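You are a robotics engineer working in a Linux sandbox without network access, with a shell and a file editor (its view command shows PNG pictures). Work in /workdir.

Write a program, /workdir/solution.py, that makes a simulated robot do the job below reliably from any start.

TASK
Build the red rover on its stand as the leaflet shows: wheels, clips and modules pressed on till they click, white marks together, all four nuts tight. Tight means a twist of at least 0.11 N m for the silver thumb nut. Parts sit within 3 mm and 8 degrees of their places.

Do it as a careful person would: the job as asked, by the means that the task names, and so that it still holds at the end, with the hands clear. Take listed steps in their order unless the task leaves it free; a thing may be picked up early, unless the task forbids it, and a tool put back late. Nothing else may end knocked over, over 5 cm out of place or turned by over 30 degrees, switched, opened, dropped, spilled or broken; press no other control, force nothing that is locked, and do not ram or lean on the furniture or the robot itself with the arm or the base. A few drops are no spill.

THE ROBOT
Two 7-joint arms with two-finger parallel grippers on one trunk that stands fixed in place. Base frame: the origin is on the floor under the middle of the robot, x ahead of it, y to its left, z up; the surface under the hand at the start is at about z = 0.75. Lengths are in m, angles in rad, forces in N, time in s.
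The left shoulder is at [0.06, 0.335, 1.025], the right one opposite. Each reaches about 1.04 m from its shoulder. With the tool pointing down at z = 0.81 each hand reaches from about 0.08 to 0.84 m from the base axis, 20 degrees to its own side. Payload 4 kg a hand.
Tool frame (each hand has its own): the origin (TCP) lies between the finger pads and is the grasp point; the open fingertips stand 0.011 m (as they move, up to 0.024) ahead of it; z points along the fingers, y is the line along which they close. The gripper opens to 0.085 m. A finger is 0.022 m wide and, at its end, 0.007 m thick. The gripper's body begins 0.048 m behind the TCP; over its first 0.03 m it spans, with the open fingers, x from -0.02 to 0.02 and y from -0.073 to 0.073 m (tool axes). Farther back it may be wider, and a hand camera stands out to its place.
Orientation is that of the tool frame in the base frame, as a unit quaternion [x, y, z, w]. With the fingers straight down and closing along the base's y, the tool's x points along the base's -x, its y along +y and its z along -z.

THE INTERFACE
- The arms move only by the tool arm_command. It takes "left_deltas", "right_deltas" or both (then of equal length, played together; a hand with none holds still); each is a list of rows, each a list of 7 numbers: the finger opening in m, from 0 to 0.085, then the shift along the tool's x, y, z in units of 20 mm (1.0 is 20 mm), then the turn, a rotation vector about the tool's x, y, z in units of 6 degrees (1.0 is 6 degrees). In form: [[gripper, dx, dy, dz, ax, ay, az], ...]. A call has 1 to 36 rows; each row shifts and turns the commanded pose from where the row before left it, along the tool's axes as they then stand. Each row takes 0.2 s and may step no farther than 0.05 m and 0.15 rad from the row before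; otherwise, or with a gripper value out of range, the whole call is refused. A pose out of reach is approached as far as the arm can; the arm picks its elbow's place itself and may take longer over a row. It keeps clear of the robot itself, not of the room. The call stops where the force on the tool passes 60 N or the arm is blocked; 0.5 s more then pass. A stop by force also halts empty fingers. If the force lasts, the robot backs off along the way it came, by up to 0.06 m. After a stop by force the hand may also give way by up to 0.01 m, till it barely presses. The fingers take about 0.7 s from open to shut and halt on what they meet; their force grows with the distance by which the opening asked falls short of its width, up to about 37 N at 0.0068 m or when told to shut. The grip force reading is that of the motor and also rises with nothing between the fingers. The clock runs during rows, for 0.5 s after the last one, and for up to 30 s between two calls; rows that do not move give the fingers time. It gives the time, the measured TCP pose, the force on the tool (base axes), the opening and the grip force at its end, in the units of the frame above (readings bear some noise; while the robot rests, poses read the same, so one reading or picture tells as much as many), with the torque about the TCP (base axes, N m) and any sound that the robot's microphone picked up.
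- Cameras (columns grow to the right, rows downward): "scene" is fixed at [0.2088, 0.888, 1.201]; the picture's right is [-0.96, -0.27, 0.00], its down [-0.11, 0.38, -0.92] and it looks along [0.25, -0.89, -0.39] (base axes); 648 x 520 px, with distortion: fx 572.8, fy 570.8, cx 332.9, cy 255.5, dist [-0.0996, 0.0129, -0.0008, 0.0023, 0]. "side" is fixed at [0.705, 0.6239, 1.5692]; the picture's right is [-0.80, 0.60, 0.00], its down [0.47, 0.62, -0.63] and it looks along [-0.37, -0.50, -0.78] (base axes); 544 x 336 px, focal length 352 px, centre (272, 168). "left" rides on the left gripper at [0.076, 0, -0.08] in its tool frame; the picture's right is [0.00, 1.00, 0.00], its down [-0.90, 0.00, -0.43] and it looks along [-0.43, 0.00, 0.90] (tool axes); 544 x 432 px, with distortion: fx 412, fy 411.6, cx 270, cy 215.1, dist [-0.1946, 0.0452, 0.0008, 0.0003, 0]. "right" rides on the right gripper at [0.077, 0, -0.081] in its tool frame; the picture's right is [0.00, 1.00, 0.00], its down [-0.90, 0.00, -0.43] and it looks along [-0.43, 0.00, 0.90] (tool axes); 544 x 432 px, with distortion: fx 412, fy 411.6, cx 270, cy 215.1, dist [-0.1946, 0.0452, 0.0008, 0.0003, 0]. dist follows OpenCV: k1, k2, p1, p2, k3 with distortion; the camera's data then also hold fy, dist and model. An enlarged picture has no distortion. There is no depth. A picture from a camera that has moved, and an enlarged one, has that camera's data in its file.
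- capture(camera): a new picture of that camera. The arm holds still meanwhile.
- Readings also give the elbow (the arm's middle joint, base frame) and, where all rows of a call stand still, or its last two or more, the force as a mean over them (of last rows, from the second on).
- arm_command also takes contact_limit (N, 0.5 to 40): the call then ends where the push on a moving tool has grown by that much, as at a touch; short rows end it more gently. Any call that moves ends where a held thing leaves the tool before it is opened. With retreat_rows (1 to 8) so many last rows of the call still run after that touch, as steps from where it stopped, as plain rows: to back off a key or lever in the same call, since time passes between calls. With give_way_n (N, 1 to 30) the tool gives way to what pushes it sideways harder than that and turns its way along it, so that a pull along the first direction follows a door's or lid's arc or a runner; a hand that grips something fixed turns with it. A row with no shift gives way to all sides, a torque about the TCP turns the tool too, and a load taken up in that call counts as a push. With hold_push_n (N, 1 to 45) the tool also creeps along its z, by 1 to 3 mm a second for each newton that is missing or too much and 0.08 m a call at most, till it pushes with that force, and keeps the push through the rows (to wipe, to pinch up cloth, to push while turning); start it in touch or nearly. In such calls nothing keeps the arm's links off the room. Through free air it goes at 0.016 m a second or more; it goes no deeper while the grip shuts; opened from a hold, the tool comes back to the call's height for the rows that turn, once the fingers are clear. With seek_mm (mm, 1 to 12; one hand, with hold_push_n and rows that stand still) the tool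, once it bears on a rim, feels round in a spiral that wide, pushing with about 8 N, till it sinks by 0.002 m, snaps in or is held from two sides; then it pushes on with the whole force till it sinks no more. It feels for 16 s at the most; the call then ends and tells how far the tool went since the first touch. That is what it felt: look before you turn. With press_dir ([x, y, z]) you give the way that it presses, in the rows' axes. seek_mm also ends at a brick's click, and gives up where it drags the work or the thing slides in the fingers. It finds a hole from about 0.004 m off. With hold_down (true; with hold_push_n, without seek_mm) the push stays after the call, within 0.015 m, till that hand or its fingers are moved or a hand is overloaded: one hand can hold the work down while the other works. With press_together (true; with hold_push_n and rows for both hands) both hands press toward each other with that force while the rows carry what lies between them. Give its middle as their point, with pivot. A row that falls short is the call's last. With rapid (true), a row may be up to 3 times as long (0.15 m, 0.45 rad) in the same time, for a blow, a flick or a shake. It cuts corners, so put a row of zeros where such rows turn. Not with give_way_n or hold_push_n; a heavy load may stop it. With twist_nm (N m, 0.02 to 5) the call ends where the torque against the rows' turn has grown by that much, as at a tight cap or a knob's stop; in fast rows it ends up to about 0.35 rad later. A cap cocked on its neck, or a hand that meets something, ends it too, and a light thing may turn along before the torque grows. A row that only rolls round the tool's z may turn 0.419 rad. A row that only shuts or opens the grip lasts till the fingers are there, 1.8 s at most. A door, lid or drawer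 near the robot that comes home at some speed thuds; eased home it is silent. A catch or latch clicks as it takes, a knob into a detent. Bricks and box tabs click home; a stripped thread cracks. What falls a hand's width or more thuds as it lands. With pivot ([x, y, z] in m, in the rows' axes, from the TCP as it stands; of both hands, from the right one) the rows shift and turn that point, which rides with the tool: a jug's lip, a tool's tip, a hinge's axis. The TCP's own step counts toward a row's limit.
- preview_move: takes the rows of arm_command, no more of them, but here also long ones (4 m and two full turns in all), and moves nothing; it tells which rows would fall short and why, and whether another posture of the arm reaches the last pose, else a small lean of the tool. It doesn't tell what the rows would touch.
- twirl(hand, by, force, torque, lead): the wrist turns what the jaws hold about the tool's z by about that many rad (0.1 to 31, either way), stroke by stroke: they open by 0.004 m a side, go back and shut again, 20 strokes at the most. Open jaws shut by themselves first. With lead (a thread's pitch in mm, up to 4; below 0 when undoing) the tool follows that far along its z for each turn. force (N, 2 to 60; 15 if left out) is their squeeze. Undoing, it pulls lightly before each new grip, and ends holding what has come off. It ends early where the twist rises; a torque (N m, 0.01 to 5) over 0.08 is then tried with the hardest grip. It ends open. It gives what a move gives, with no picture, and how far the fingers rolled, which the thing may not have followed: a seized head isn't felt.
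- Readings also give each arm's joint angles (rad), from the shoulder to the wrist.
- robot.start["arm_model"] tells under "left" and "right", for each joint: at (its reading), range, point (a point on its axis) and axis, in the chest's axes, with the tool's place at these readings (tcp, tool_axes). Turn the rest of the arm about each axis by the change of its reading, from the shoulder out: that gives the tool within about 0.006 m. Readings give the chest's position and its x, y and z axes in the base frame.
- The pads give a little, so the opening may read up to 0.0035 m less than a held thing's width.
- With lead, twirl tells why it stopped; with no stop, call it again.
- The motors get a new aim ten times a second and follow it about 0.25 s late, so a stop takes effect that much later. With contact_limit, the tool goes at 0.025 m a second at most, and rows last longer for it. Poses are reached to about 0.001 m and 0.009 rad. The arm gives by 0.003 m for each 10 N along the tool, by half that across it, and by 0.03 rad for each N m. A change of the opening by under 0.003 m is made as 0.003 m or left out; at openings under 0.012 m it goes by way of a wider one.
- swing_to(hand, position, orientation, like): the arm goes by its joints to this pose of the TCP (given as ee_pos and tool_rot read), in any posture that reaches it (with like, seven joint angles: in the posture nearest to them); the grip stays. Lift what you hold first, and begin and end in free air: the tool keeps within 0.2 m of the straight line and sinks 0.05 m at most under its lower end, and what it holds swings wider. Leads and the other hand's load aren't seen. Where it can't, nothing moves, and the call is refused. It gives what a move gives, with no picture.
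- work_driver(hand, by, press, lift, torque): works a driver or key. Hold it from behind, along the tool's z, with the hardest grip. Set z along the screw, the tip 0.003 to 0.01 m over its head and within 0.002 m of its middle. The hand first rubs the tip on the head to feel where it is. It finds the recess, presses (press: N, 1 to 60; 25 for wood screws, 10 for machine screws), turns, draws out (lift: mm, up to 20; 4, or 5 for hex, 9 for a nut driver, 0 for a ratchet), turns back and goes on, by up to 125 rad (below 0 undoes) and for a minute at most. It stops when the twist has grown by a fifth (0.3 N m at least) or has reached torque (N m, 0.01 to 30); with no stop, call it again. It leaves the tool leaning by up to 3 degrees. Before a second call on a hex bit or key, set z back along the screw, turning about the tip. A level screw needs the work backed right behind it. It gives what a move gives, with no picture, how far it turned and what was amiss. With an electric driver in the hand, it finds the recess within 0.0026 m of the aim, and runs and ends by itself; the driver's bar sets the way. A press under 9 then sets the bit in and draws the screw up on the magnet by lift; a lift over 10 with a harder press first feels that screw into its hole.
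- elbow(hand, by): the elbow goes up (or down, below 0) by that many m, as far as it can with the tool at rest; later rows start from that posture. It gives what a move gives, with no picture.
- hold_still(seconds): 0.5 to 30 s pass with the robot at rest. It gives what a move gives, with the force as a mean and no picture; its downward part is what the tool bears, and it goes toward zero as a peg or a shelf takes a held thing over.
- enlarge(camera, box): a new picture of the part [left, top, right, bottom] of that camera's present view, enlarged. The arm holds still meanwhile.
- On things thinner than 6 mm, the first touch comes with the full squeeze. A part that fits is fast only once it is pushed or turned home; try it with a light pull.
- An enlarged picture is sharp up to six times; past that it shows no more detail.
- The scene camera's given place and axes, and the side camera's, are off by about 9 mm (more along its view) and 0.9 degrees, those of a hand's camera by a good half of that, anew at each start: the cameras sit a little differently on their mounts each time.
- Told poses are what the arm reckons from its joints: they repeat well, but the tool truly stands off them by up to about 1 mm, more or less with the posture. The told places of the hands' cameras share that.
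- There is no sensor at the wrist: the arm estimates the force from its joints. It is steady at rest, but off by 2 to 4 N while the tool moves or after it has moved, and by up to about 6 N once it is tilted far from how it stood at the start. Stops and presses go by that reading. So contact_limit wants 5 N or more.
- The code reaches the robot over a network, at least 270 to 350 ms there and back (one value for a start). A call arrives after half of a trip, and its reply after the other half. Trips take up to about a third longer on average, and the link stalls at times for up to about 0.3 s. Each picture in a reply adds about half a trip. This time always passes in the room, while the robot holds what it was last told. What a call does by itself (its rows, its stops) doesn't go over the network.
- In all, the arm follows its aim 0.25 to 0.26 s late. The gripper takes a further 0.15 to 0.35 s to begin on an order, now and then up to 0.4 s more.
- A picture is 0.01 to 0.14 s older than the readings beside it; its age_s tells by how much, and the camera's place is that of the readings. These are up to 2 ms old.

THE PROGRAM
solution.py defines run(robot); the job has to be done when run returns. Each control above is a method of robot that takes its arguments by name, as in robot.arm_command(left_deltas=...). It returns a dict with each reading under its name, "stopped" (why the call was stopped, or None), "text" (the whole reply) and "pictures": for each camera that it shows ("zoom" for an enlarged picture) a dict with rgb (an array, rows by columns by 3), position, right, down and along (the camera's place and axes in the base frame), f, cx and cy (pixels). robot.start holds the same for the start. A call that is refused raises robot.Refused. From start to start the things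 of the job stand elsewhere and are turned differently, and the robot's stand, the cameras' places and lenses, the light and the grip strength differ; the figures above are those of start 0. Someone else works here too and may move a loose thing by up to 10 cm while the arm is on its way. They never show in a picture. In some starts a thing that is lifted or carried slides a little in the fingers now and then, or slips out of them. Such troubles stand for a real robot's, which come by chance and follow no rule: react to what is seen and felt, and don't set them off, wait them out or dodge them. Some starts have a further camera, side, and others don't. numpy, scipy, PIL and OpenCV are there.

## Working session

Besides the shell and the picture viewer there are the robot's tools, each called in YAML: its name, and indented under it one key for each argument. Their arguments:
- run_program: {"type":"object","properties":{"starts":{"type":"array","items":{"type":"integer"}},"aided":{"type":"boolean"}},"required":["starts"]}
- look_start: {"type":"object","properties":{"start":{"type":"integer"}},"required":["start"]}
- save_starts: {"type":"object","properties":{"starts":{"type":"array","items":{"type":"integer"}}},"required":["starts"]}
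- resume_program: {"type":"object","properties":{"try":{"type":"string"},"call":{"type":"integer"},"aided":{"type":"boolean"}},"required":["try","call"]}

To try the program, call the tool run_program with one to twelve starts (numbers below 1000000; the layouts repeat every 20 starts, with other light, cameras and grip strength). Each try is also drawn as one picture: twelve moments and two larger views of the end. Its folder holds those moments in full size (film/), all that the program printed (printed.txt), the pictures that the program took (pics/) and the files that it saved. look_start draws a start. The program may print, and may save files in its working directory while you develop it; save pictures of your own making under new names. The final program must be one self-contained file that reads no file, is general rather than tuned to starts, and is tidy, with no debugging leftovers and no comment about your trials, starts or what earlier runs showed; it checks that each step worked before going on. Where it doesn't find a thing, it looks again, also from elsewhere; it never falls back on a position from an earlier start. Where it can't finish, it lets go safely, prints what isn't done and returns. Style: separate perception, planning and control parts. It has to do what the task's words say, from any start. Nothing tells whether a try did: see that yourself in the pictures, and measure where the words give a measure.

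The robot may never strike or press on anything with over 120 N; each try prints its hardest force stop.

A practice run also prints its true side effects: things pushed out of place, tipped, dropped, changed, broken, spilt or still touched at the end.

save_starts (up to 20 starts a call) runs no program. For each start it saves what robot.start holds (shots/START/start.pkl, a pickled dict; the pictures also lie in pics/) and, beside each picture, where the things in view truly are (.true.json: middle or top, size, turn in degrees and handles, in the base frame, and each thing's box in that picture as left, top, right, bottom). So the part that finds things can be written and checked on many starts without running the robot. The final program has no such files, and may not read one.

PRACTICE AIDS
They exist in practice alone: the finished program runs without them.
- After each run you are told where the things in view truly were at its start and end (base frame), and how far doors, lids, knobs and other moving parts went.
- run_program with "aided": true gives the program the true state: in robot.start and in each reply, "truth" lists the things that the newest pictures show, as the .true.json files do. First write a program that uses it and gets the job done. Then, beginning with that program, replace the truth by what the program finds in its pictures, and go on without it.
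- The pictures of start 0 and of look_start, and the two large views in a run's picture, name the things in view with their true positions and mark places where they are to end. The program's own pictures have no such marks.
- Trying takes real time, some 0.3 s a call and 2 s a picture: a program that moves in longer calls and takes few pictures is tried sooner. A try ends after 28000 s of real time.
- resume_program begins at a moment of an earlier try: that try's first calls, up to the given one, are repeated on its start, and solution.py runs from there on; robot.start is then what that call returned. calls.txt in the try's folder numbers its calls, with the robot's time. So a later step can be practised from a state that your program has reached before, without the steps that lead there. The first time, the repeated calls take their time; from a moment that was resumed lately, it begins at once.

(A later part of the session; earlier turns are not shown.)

```bash
cd /workdir; ls -la . src dev; wc -l src/*.py
```

```text
.:
total 104
drwxr-xr-x  9 agent agent  4096 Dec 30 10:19 .
drwxr-xr-x 22 root  root   4096 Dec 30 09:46 ..
drwxr-xr-x  2 agent agent  4096 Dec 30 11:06 dev
drwxr-xr-x  2 agent agent  4096 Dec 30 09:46 pics
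drwxr-xr-x 21 agent agent  4096 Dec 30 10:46 runs
drwxr-xr-x 22 agent agent  4096 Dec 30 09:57 shots
-rw-r--r--  1 agent agent 60947 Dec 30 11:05 solution.py
drwxr-xr-x  2 agent agent  4096 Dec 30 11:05 src
drwxr-xr-x  3 agent agent  4096 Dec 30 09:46 start0
drwxr-xr-x  2 agent agent  4096 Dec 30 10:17 view

dev:
total 4672
drwxr-xr-x 2 agent agent    4096 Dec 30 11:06 .
drwxr-xr-x 9 agent agent    4096 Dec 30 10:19 ..
-rw-r--r-- 1 agent agent     484 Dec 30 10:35 build.py
-rw-r--r-- 1 agent agent     309 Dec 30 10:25 cal5.pkl
-rw-r--r-- 1 agent agent    1290 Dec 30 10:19 ch.pkl
-rw-r--r-- 1 agent agent    1314 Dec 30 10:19 ch2.pkl
-rw-r--r-- 1 agent agent    7843 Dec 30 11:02 data.pkl
-rw-r--r-- 1 agent agent    2422 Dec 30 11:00 dv.py
-rw-r--r-- 1 agent agent    3323 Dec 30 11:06 found0.pkl
-rw-r--r-- 1 agent agent    3897 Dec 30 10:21 kin0.py
-rw-r--r-- 1 agent agent    2870 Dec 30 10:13 lib0.py
-rw-r--r-- 1 agent agent     634 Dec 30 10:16 logm.py
-rw-r--r-- 1 agent agent     766 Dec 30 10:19 m1.py
-rw-r--r-- 1 agent agent    1457 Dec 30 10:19 m2.py
-rw-r--r-- 1 agent agent     590 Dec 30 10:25 m3.py
-rw-r--r-- 1 agent agent    2599 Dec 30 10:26 m4.py
-rw-r--r-- 1 agent agent    1647 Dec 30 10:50 m5.py
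-rw-r--r-- 1 agent agent    1707 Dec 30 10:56 m6.py
-rw-r--r-- 1 agent agent     932 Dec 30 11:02 m7.py
-rw-r--r-- 1 agent agent    6308 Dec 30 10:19 meas.py
-rw-r--r-- 1 agent agent     626 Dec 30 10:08 mont.py
-rw-r--r-- 1 agent agent 4608128 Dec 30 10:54 ortho.npy
-rw-r--r-- 1 agent agent    1057 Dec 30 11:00 recal.py
-rw-r--r-- 1 agent agent    5307 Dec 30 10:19 shapes.py
-rw-r--r-- 1 agent agent     587 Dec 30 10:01 sum.py
-rw-r--r-- 1 agent agent     644 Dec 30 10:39 sv.py
-rw-r--r-- 1 agent agent     496 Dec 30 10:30 t1.py
-rw-r--r-- 1 agent agent     673 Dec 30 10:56 t10.py
-rw-r--r-- 1 agent agent    1351 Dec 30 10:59 t11.py
-rw-r--r-- 1 agent agent     258 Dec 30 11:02 t12.py
-rw-r--r-- 1 agent agent    1151 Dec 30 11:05 t13.py
-rw-r--r-- 1 agent agent     583 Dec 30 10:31 t2.py
-rw-r--r-- 1 agent agent     700 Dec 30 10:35 t3.py
-rw-r--r-- 1 agent agent     369 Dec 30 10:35 t4.py
-rw-r--r-- 1 agent agent     642 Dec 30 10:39 t5.py
-rw-r--r-- 1 agent agent    1011 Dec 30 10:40 t6.py
-rw-r--r-- 1 agent agent    1064 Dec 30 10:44 t7.py
-rw-r--r-- 1 agent agent     432 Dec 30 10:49 t8.py
-rw-r--r-- 1 agent agent     639 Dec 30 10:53 t9.py
-rw-r--r-- 1 agent agent    2766 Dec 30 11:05 x1.py

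src:
total 76
drwxr-xr-x 2 agent agent  4096 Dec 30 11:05 .
drwxr-xr-x 9 agent agent  4096 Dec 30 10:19 ..
-rw-r--r-- 1 agent agent  8024 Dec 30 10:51 a_base.py
-rw-r--r-- 1 agent agent 12494 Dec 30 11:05 b_models.py
-rw-r--r-- 1 agent agent 17295 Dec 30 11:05 c_vision.py
-rw-r--r-- 1 agent agent 11185 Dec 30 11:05 d_search.py
-rw-r--r-- 1 agent agent  6414 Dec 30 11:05 e_kinematics.py
-rw-r--r-- 1 agent agent  2884 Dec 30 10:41 g_arm.py
  204 src/a_base.py
  257 src/b_models.py
  341 src/c_vision.py
  220 src/d_search.py
  132 src/e_kinematics.py
   65 src/g_arm.py
 1219 total
```

```bash
cd /workdir; cat src/a_base.py src/b_models.py
```

```text
import copy
import functools
import itertools
import math
from dataclasses import dataclass, field

import cv2
import numpy as np
from scipy.spatial import ConvexHull
from scipy.spatial.transform import Rotation

MM = 1e-3
DEG = math.pi / 180
X, Y, Z = np.eye(3)


# ======================================================================================
# Geometry: rigid transforms and solids made of convex pieces
# ======================================================================================

def unit(v):
    v = np.asarray(v, float)
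    return v / np.linalg.norm(v)


def rot(vector):
    """Rotation matrix of a rotation vector."""
    return cv2.Rodrigues(np.asarray(vector, float))[0]


def rotvec(matrix):
    return Rotation.from_matrix(matrix[:3, :3]).as_rotvec()


def pose(position=(0, 0, 0), rotation=None):
    T = np.eye(4)
    T[:3, 3] = position
    if rotation is not None:
        T[:3, :3] = rotation
    return T


def turn(vector):
    return pose(rotation=rot(vector))


def inv(T):
    return pose(-T[:3, :3].T @ T[:3, 3], T[:3, :3].T)


def apply(T, points):
    return np.asarray(points) @ T[:3, :3].T + T[:3, 3]


def shifted(T, offset):
    return pose(T[:3, 3] + offset, T[:3, :3])


def nudged(T, twist):
    """T shifted by twist[:3] and turned about its own origin by twist[3:], both in outer axes."""
    return pose(T[:3, 3] + twist[:3], rot(twist[3:]) @ T[:3, :3])


def twist_between(A, B):
    """The twist that nudges A into B."""
    return np.r_[B[:3, 3] - A[:3, 3], rotvec(B[:3, :3] @ A[:3, :3].T)]


def gap_between(A, B):
    """Distance and angle between two poses."""
    twist = twist_between(A, B)
    return np.linalg.norm(twist[:3]), np.linalg.norm(twist[3:])


def heading(T):
    return math.atan2(T[1, 0], T[0, 0])


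def wrap(angle):
    return (angle + math.pi) % (2 * math.pi) - math.pi


def cross(a, b):
    a, b = np.asarray(a), np.asarray(b)
    return a[..., [1, 2, 0]] * b[..., [2, 0, 1]] - a[..., [2, 0, 1]] * b[..., [1, 2, 0]]


def box(x, y, z, paint, bevel=0.0):
    """A box over three (low, high) spans in mm, with its edges bevelled."""
    spans = np.sort(np.array([x, y, z], float), axis=1)
    signs = np.array(list(itertools.product((-1, 1), repeat=3)))
    corners = spans.mean(1) + signs * (spans[:, 1] - spans[:, 0]) / 2
    if bevel:
        corners = np.vstack([corners - signs * bevel * (1 - axis) for axis in np.eye(3)])
    return corners, paint


def lathe(profile, paint, at=(0, 0, 0), axis=2, sides=24):
    """A convex turned piece from (radius, height) pairs in mm."""
    a = np.arange(sides) * 2 * math.pi / sides
    points = np.vstack([np.c_[r * np.cos(a), r * np.sin(a), np.full(sides, h)] for r, h in profile])
    return np.roll(points, axis - 2, axis=1) + at, paint


def disc(radius, span, paint, **placing):
    return lathe([(radius, span[0]), (radius, span[1])], paint, **placing)


def wall(axis, inner, outer, span, height, lead, paint, foot=0.0):
    """An upright wall across the x (0) or y (1) axis whose inner top edge is a lead-in."""
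    lip = inner + math.copysign(lead[0], outer - inner)
    section = [(inner, foot), (outer, foot), (outer, height), (lip, height), (inner, height - lead[1])]
    points = np.array([(a, s, h) for a, h in section for s in span], float)
    return (points[:, [1, 0, 2]] if axis else points), paint


def socket(middle, half_x, half_y, thick, height, lead, paint):
    """Four walls round a rectangular seat that lies on the x axis."""
    walls = []
    for s in (-1, 1):
        walls.append(wall(0, middle + s * half_x, middle + s * (half_x + thick),
                          (-half_y - thick, half_y + thick), height, lead, paint))
        walls.append(wall(1, s * half_y, s * (half_y + thick),
                          (middle - half_x - thick, middle + half_x + thick), height, lead, paint))
    return walls


class Solid:
    """A rigid shape: the union of painted convex pieces (given in mm, kept in m)."""

    CREASE = math.cos(25 * DEG)

    def __init__(self, pieces):
        vertices, planes, edges, paints, starts, owners = [], [], [], [], [], []
        for index, (points, paint) in enumerate(pieces):
            hull = ConvexHull(points * MM)
            _, first, face = np.unique(np.round(hull.equations, 5) + 0.0, axis=0,
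                                       return_index=True, return_inverse=True)
            face = face.ravel() + len(planes)
            for i, (corners, others) in enumerate(zip(hull.simplices, hull.neighbors)):
                for k, j in enumerate(others):
                    if i < j and face[i] != face[j]:
                        edges.append((*(np.delete(corners, k) + len(vertices)), face[i], face[j]))
            starts.append(len(planes))
            vertices.extend(points * MM)
            planes.extend(hull.equations[first])
            paints.extend([paint] * len(first))
            owners.extend([index] * len(first))
        self.vertices, self.planes = np.array(vertices), np.array(planes)
        self.edges, self.starts = np.array(edges), np.array(starts)
        self.paints, self.owners = np.array(paints), np.array(owners)
        normals = self.planes[:, :3]
        self.sharp = (normals[self.edges[:, 2]] * normals[self.edges[:, 3]]).sum(1) < self.CREASE
        self.low, self.high = self.vertices.min(0), self.vertices.max(0)
        self.middle = (self.low + self.high) / 2
        self.radius = np.linalg.norm(self.vertices - self.middle, axis=1).max()

    def cast(self, eye, rays):
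        """Range along each ray (inf for a miss) and the face that it hits."""
        slope = (rays @ self.planes[:, :3].T).astype(np.float32)
        slope[np.abs(slope) < 1e-9] = 1e-9
        ranges = -(self.planes[:, :3] @ eye + self.planes[:, 3]).astype(np.float32) / slope
        entries = np.where(slope < 0, ranges, -np.inf)
        enter = np.maximum.reduceat(entries, self.starts, axis=1)
        leave = np.minimum.reduceat(np.where(slope > 0, ranges, np.inf), self.starts, axis=1)
        enter[(enter >= leave) | (enter <= 0)] = np.inf
        piece = enter.argmin(1)
        face = np.where(self.owners == piece[:, None], entries, -np.inf).argmax(1)
        return enter[np.arange(len(rays)), piece].astype(float), face

    def distance(self, points):
        """Signed distance of points from the solid (a lower bound off its corners)."""
        heights = points @ self.planes[:, :3].T + self.planes[:, 3]
        return np.maximum.reduceat(heights, self.starts, axis=1).min(1)

    def wire(self):
        """Points along the edges, close enough to stand for the solid in a contact test."""
        ends = self.vertices[self.edges[:, :2]]
        counts = np.ceil(np.linalg.norm(ends[:, 1] - ends[:, 0], axis=1) / (self.radius / 30 + 2 * MM))
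        points = np.vstack([np.linspace(a, b, int(n) + 1) for (a, b), n in zip(ends, counts)])
        return points[np.unique(np.round(points / (1.5 * MM)), axis=0, return_index=True)[1]]

    def box_distance(self, points):
        """Distance of points from the bounding box."""
        return np.linalg.norm(np.maximum(np.abs(points - self.middle) - (self.high - self.middle), 0), axis=1)

    def box_gap(self, other, T):
        """A lower bound on the distance from another solid that stands at T in this one's frame."""
        reach = self.high - self.middle + np.abs(T[:3, :3]) @ (other.high - other.middle)
        return (np.abs(apply(T, other.middle) - self.middle) - reach).max()


def clearance(a, Ta, b, Tb, far):
    """Distance between two placed solids (below 0 if they overlap), or `far` if it is more."""
    b_in_a, a_in_b = inv(Ta) @ Tb, inv(Tb) @ Ta
    if a.box_gap(b, b_in_a) > far or b.box_gap(a, a_in_b) > far:
        return far
    least = far
    for solid, points in ((a, apply(b_in_a, b.wire)), (b, apply(a_in_b, a.wire))):
        points = points[solid.box_distance(points) < least]
        if len(points):
            least = min(least, solid.distance(points).min())
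    return least
from a_base import *


# ======================================================================================
# Models: the gripper, the kit and the leaflet's steps (lengths in mm)
# ======================================================================================

BARE, RED, YELLOW, BLUE, ORANGE, GREEN, CYAN, BLACK, WHITE, STEEL, GREY, HOLE = range(12)

PAD_HALF_WIDTH = 11 * MM
PAD_LENGTH = 37 * MM
FULLY_OPEN = 0.085
CAMERA_IN_TOOL = pose([0.0768, 0, -0.0815], rot(-0.4448 * Y) @ rot(90 * DEG * Z))


def fingertip(opening):
    """How far the fingertips stand ahead of the TCP at this opening."""
    return math.sqrt(0.05715 ** 2 - (opening / 2 - 0.0058) ** 2) - 0.03285


def finger_pieces(opening):
    w, tip = opening / 2 / MM, fingertip(opening) / MM
    joint = (60.5 + 7.5 * min(1.0, w / 28), -61 - 27 * (w / 42.5) ** 1.1)
    links = [(w + 1, tip - 38, 13.5), (w + 15, tip - 38, 13.5), (w + 27, tip - 41, 13.5), (w + 31, tip - 49, 18),
             (w + 1, tip - 50, 18), (*joint, 19.5), (joint[0] - 8, joint[1] - 8, 19.5), (6, -78, 19.5)]
    pieces = []
    for s in (-1, 1):
        pieces += [box((-11, 11), (s * w, s * (w + 7.3)), (tip - 38, tip), BLACK),
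                   box((-8.5, 8.5), (s * (w + 7), s * (w + 13.5)), (tip - 40, tip - 6), BLACK),
                   (np.array([(e * x, s * y, z) for y, z, x in links for e in (-1, 1)]), BLACK)]
    return pieces


@functools.cache
def fingers(opening_mm):
    return Solid(finger_pieces(opening_mm * MM))


def open_pad_pieces():
    """The pads of the open hand as its camera sees them."""
    corner = [(6 + 5 * math.cos(a), 6.05 + 5 * math.sin(a)) for a in np.arange(0, 91, 22.5) * DEG]
    profile = [(side * x, z) for x, z in [(11, -26.5), *corner] for side in (-1, 1)]
    return [(np.array([(x, side * y, z) for x, z in profile for y in span]), paint)
            for span, paint in (((42.83, 44.3), BLACK), ((44.3, 49.4), GREY)) for side in (-1, 1)]


OPEN_PADS = Solid(open_pad_pieces())
PAD_LINKS = Solid([box((-14, 12), (s * 36, s * 60), (-45, -27.5), BLACK) for s in (-1, 1)])
PALM = Solid([
    (np.array([(e * x, s * y, z) for x, y, z in ((20, 18, -48), (20, 42, -78), (20, 42, -102))
               for e in (-1, 1) for s in (-1, 1)], float), BLACK),
    disc(39, (-135, -97), BLACK, sides=10),
    box((-55, -30), (-30, 30), (-119, -81), BLACK),
    (np.array([(x, y, z) for x, z in ((98, -102), (86, -77), (60, -89), (73, -115), (36, -123), (36, -110))
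               for y in (-15, 15)], float), BLACK),
    box((30, 80), (-48, 48), (-166, -131), WHITE)])
WRIST = Solid([disc(50, (-355, -133), WHITE, sides=10)])

LEAD_IN = (1.45, 1.55)
STUDS = [(x, y) for x in (-86, 86) for y in (-48, 48)]
MOTOR_SEAT, CLIP_SEAT, AXLE = (-33.5, 46, 11.2), (-36, 46, 0), (-55, 66, 11.2)
BATTERY_SEAT, LINE_SEAT = 22, 82
CONTROLLER_SEAT, BEACON_SEAT, SONAR_SEAT = -52, 42, 83
SPACER_LENGTH, DECK_THICKNESS = 42, 4
TRAY_HALF, TRAY_LEVEL, BENCH_LEVEL, BENCH_FRONT = (140, 420), -25.4, -30.4, 183


def mark(x, half_y, top):
    return box(x, (-half_y, half_y), (top - 0.3, top + 0.2), WHITE)


def chassis_pieces():
    pieces = [box((-100, 100), (-63, 63), (-4, 0), RED, 0.5), mark((92.4, 96.7), 6.1, 0)]
    pieces += socket(BATTERY_SEAT, 34.4, 17.4, 2.4, 6.9, LEAD_IN, BLACK)
    pieces += socket(LINE_SEAT, 6.4, 22.4, 2.4, 5.9, LEAD_IN, BLACK)
    x, y, _ = MOTOR_SEAT
    for side, end in itertools.product((-1, 1), repeat=2):
        pieces.append(wall(0, x + end * 33, x + end * 35.9, (side * (y - 12.4), side * (y + 12.4)), 8.6, LEAD_IN, BLACK))
        pieces += [wall(1, side * y + end * 9.8, side * y + end * 12.4, span, 5.7, LEAD_IN, BLACK)
                   for span in ((x - 33, -42.9), (-29.1, -13.1))]
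    for at in STUDS:
        pieces += [disc(2.35, (0, 41.2), GREY, at=(*at, 0), sides=16),
                   lathe([(2.5, 41.2), (2.5, 52.7), (1.5, 54.4)], STEEL, at=(*at, 0), sides=16)]
    return pieces


def motor_pieces():
    at = (AXLE[0] - MOTOR_SEAT[0], 0, 0)
    return [box((-32.5, 4.6), (-11.2, 11.2), (-9.5, 9.5), YELLOW, 2),
            box((4.5, 9.5), (-11.2, 11.2), (-9.5, 9.5), YELLOW, 1.1),
            box((9.5, 27.5), (-10.4, 10.4), (-8.6, 8.6), STEEL, 3.8),
            box((27.5, 32.5), (-11.2, 11.2), (-9.5, 9.5), BLACK, 1.1),
            disc(4.6, (9.5, 19.6), WHITE, at=at, sides=16),
            lathe([(2.7, 19.6), (2.7, 28.4), (1.7, 29.5)], WHITE, at=at, sides=16)]


def clip_pieces():
    legs = [wall(1, s * 9.8, s * 12.8, (-6, 6), 0, (1.25, 2), BLUE, foot=-23)[0] * (1, 1, -1) for s in (-1, 1)]
    return [box((-6, 6), (-12.8, 12.8), (23, 28), BLUE, 1.1)] + [(leg, BLUE) for leg in legs]


def wheel_pieces():
    return [lathe([(26, 0), (28.1, 2.4), (28.1, 19.6), (26, 22)], BLACK, sides=32),
            disc(20, (-0.02, 22.02), YELLOW, sides=32)]


def battery_pieces():
    return [box((-34, 34), (-17, 17), (0, 22), BLACK), box((-25, 25), (-14, 14), (21, 22.1), CYAN)]


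def line_sensor_pieces():
    return [box((-6, 6), (-22, 22), (0, 10.5), BLACK), box((-8, 8), (-24, 24), (10.5, 12.5), GREEN),
            mark((3.5, 7.8), 7, 12.5)] + [
            box((-5.6, 1.6), (y - 3.6, y + 3.6), (12.5, 16.3), BLUE, 0.7) for y in (-15, 0, 15)]


def spacer_pieces():
    return [disc(6.5, (0, SPACER_LENGTH), WHITE), disc(2.9, (-0.02, SPACER_LENGTH + 0.02), HOLE, sides=16)]


def nut_pieces():
    return [disc(6, (0, 5), STEEL), disc(11, (5, 14), STEEL), disc(2.8, (-0.02, 14.02), HOLE, sides=16)]


def deck_pieces():
    pieces = [box((-100, 100), (-63, 63), (-DECK_THICKNESS, 0), BLACK), box((-7, 7), (-25, 25), (0, 20), ORANGE, 2.9),
              mark((92.2, 96.5), 6.1, 0), mark((-27.7, -23.4), 6.1, 0),
              disc(13.1, (0, 6), GREY, at=(BEACON_SEAT, 0, 0))]
    pieces += socket(CONTROLLER_SEAT, 20.4, 25.4, 2.4, 6, LEAD_IN, GREY)
    pieces += socket(SONAR_SEAT, 5.4, 18.4, 2.4, 6, LEAD_IN, GREY)
    return pieces + [disc(3.7, (-1, 0.02), HOLE, at=(*at, 0), sides=16) for at in STUDS]


def beacon_pieces():
    return [disc(10, (0, 10.5), BLACK), lathe([(10, 10.5), (10, 26), (8.4, 30.5), (3.6, 33.7)], ORANGE)]


def sonar_pieces():
    pieces = [box((-5, 5), (-18, 18), (0, 8), BLACK), box((-5, 3), (-22.5, 22.5), (8, 29), BLUE, 1.2),
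              mark((-1, 3.1), 7, 29)]
    for y in (-13, 13):
        pieces += [disc(8.05, (3, 12), STEEL, at=(0, y, 18.8), axis=0, sides=16),
                   disc(6.55, (3, 12.1), BLACK, at=(0, y, 18.8), axis=0, sides=16)]
    return pieces


def controller_pieces():
    return [box((-20, 20), (-25, 25), (0, 10.4), BLACK), box((-22, 22), (-27.5, 27.5), (10.4, 12), BLUE),
            box((-9, 5), (-7, 7), (12, 14), BLACK), box((-21.5, -10.5), (9, 21), (12, 18), STEEL, 0.8),
            mark((17.1, 21.2), 7, 12)]


def tray_groups():
    """The tray's rim, rails, pegs and holder and the stand, in the frame of the chassis."""
    (x, y), floor = TRAY_HALF, TRAY_LEVEL
    rims = [[box(*spans, (BENCH_LEVEL, floor + 4), GREY)] for s in (-1, 1)
            for spans in (((s * (x - 3), s * x), (-y, y)), ((-x, x), (s * (y - 3), s * y)))]
    rails = [box((-75, 75), (at - 4, at + 4), (floor, floor + 11), GREY) for at in (295, 365)]
    pegs = [disc(2.4, (floor, floor + 11), BLACK, at=(*at, 0), sides=8)
            for at in itertools.product((-100.5, -48.5), (-335, -285))]
    holder = [(points + (0, 232, floor), paint) for points, paint in socket(107.6, 6, 19, 2, 4, (0.5, 0.5), GREY)]
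    stand = [box((-100, 100), (-63, 63), (floor, -4), BLACK)]
    for s in (-1, 1):
        stand += [box((s * 100.5, s * 107), span, (floor, -1), BLACK) for span in ((-41, -19), (19, 41))]
        stand += [box(span, (s * 63.5, s * 69), (floor, -1), BLACK) for span in ((-99, -81), (31, 49))]
    return [*rims, rails, pegs, holder, stand]


def leaflet_pieces():
    sheet = [(x, y, z) for y in (-210, 210) for x, z in ((0, 5), (-3, 3), (-149, 265), (-152, 263))]
    prop = [(x, y, z) for y in (-170, 170) for x, z in ((-3, 0), (-130, 225), (-190, 0))]
    return [(np.array(sheet, float), WHITE), (np.array(prop, float), WHITE)]


CHASSIS = Solid(chassis_pieces())
TRAY = [Solid(group) for group in tray_groups()]
LEAFLET = Solid(leaflet_pieces())
LEAFLET_SHEET = Solid(leaflet_pieces()[:1])


@dataclass(eq=False)
class Kind:
    """A sort of part.

    `paint` is the colour to look for, `fold` the number of its like turns about its z (0: any),
    `ups` those of its axes that usually point up, and each of `faces` a pair of sides to grip:
    the axis across them, their distance, and the spans of the two other axes (mm).
    """
    name: str
    pieces: list
    paint: int
    fold: int
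    ups: list
    faces: list
    two_ended: bool = False

    def __post_init__(self):
        self.solid = Solid(self.pieces)

    def twins(self):
        """The moves that leave the part as it was."""
        count = self.fold or 24
        turns = [turn(Z * 2 * math.pi * k / count) for k in range(count)]
        flip = pose(2 * self.solid.middle * Z, rot(math.pi * Y))
        return np.array(turns + [T @ flip for T in turns if self.two_ended])

    def tipped(self, A, B):
        """The least angle between the part's up at pose A and at pose B."""
        if not self.fold:
            a, b = (math.acos(np.clip(T[2, 2], -1, 1)) for T in (A, B))
            return min(abs(a - b), abs(math.pi - a - b) if self.two_ended else math.pi)
        return math.acos(np.clip(((A @ self.twins)[:, 2, :3] @ B[2, :3]).max(), -1, 1))

    def rests(self):
        """The poses in which the part can lie on the level z = 0, the usual ones first."""
        hull = ConvexHull(self.solid.vertices)
        volumes = [ConvexHull(points).volume for points, _ in self.pieces]
        centre = np.average([points.mean(0) for points, _ in self.pieces], 0, volumes) * MM
        normals, depths = hull.equations[:, :3], -(hull.equations @ np.r_[centre, 1])
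        feet = centre + normals * depths[:, None]
        steady = (feet @ normals.T + hull.equations[:, 3]).max(1) < 1e-6
        rests = []
        for up in [*self.ups, *-normals[steady][np.argsort(depths[steady])]]:
            R = Rotation.align_vectors([Z], [up])[0].as_matrix()
            T = pose(-(R @ self.solid.middle) * (1, 1, 0) - Z * (self.solid.vertices @ R[2]).min(), R)
            bears = np.ptp(self.solid.vertices[apply(T, self.solid.vertices)[:, 2] < 0.3 * MM] @ R[:2].T, axis=0)
            if all(self.tipped(T, other) > 20 * DEG for other in rests) and (
                    len(rests) < len(self.ups) or not self.fold or bears.min() > 4 * MM):
                rests.append(T)
        return rests

    def turns_of(self, rest, step):
        """The rest, turned on the level into each of its unlike positions."""
        like = sum(np.allclose((rest @ twin)[2, :3], rest[2, :3], atol=0.02) for twin in self.twins)
        count = 1 if not self.fold and abs(rest[2, 2]) > 0.99 else round(2 * math.pi / like / step)
        return [turn(Z * 2 * math.pi * k / like / count) @ rest for k in range(count)]


MOTOR = Kind("motor", motor_pieces(), YELLOW, 1, [Z],
             [(0, 65, (-11.2, 11.2), (-9.5, 9.5)), (1, 22.4, (-31, 9), (-9, 9)), (2, 19, (-14, 9), (-10, 10))])
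CLIP = Kind("clip", clip_pieces(), BLUE, 2, [X, Z], [(1, 25.6, (-6, 6), (0, 28)), (0, 12, (-12, 12), (22, 28))])
WHEEL = Kind("wheel", wheel_pieces(), YELLOW, 0, [Z], [(1, 56.2, (-1, 1), (2, 20)), (2, 22, (-24, 24), (-24, 24))])
LINE_SENSOR = Kind("line sensor", line_sensor_pieces(), GREEN, 1, [Z],
                   [(0, 16, (-16, 16), (8.5, 12.5)), (1, 48, (-8, 8), (8.5, 12.5))])
BATTERY = Kind("battery", battery_pieces(), CYAN, 2, [Z],
               [(1, 34, (-20, 20), (0, 22)), (0, 68, (-17, 17), (0, 22)), (2, 22, (-20, 20), (-17, 17))])
SPACER = Kind("spacer", spacer_pieces(), WHITE, 0, [Z], [(1, 13, (-1, 1), (0, SPACER_LENGTH))], two_ended=True)
DECK = Kind("deck", deck_pieces(), ORANGE, 1, [Z], [(0, 14, (-14, 14), (1, 18)), (1, 50, (-5, 5), (1, 18))])
NUT = Kind("nut", nut_pieces(), STEEL, 0, [Z], [(1, 22, (-1, 1), (5, 14))])
BEACON = Kind("beacon", beacon_pieces(), ORANGE, 0, [Z, X], [(1, 20, (-1, 1), (0, 26))])
SONAR = Kind("sonar", sonar_pieces(), BLUE, 1, [X, Z], [(1, 45, (-5, 3), (9, 28))])
CONTROLLER = Kind("controller", controller_pieces(), BLUE, 1, [Z],
                  [(0, 44, (-16, 16), (8, 12)), (1, 55, (-16, 16), (8, 12))])
KIT = {DECK: 1, WHEEL: 2, BATTERY: 1, MOTOR: 2, CONTROLLER: 1, LINE_SENSOR: 1, SONAR: 1, BEACON: 1,
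       CLIP: 2, SPACER: 4, NUT: 4}
```

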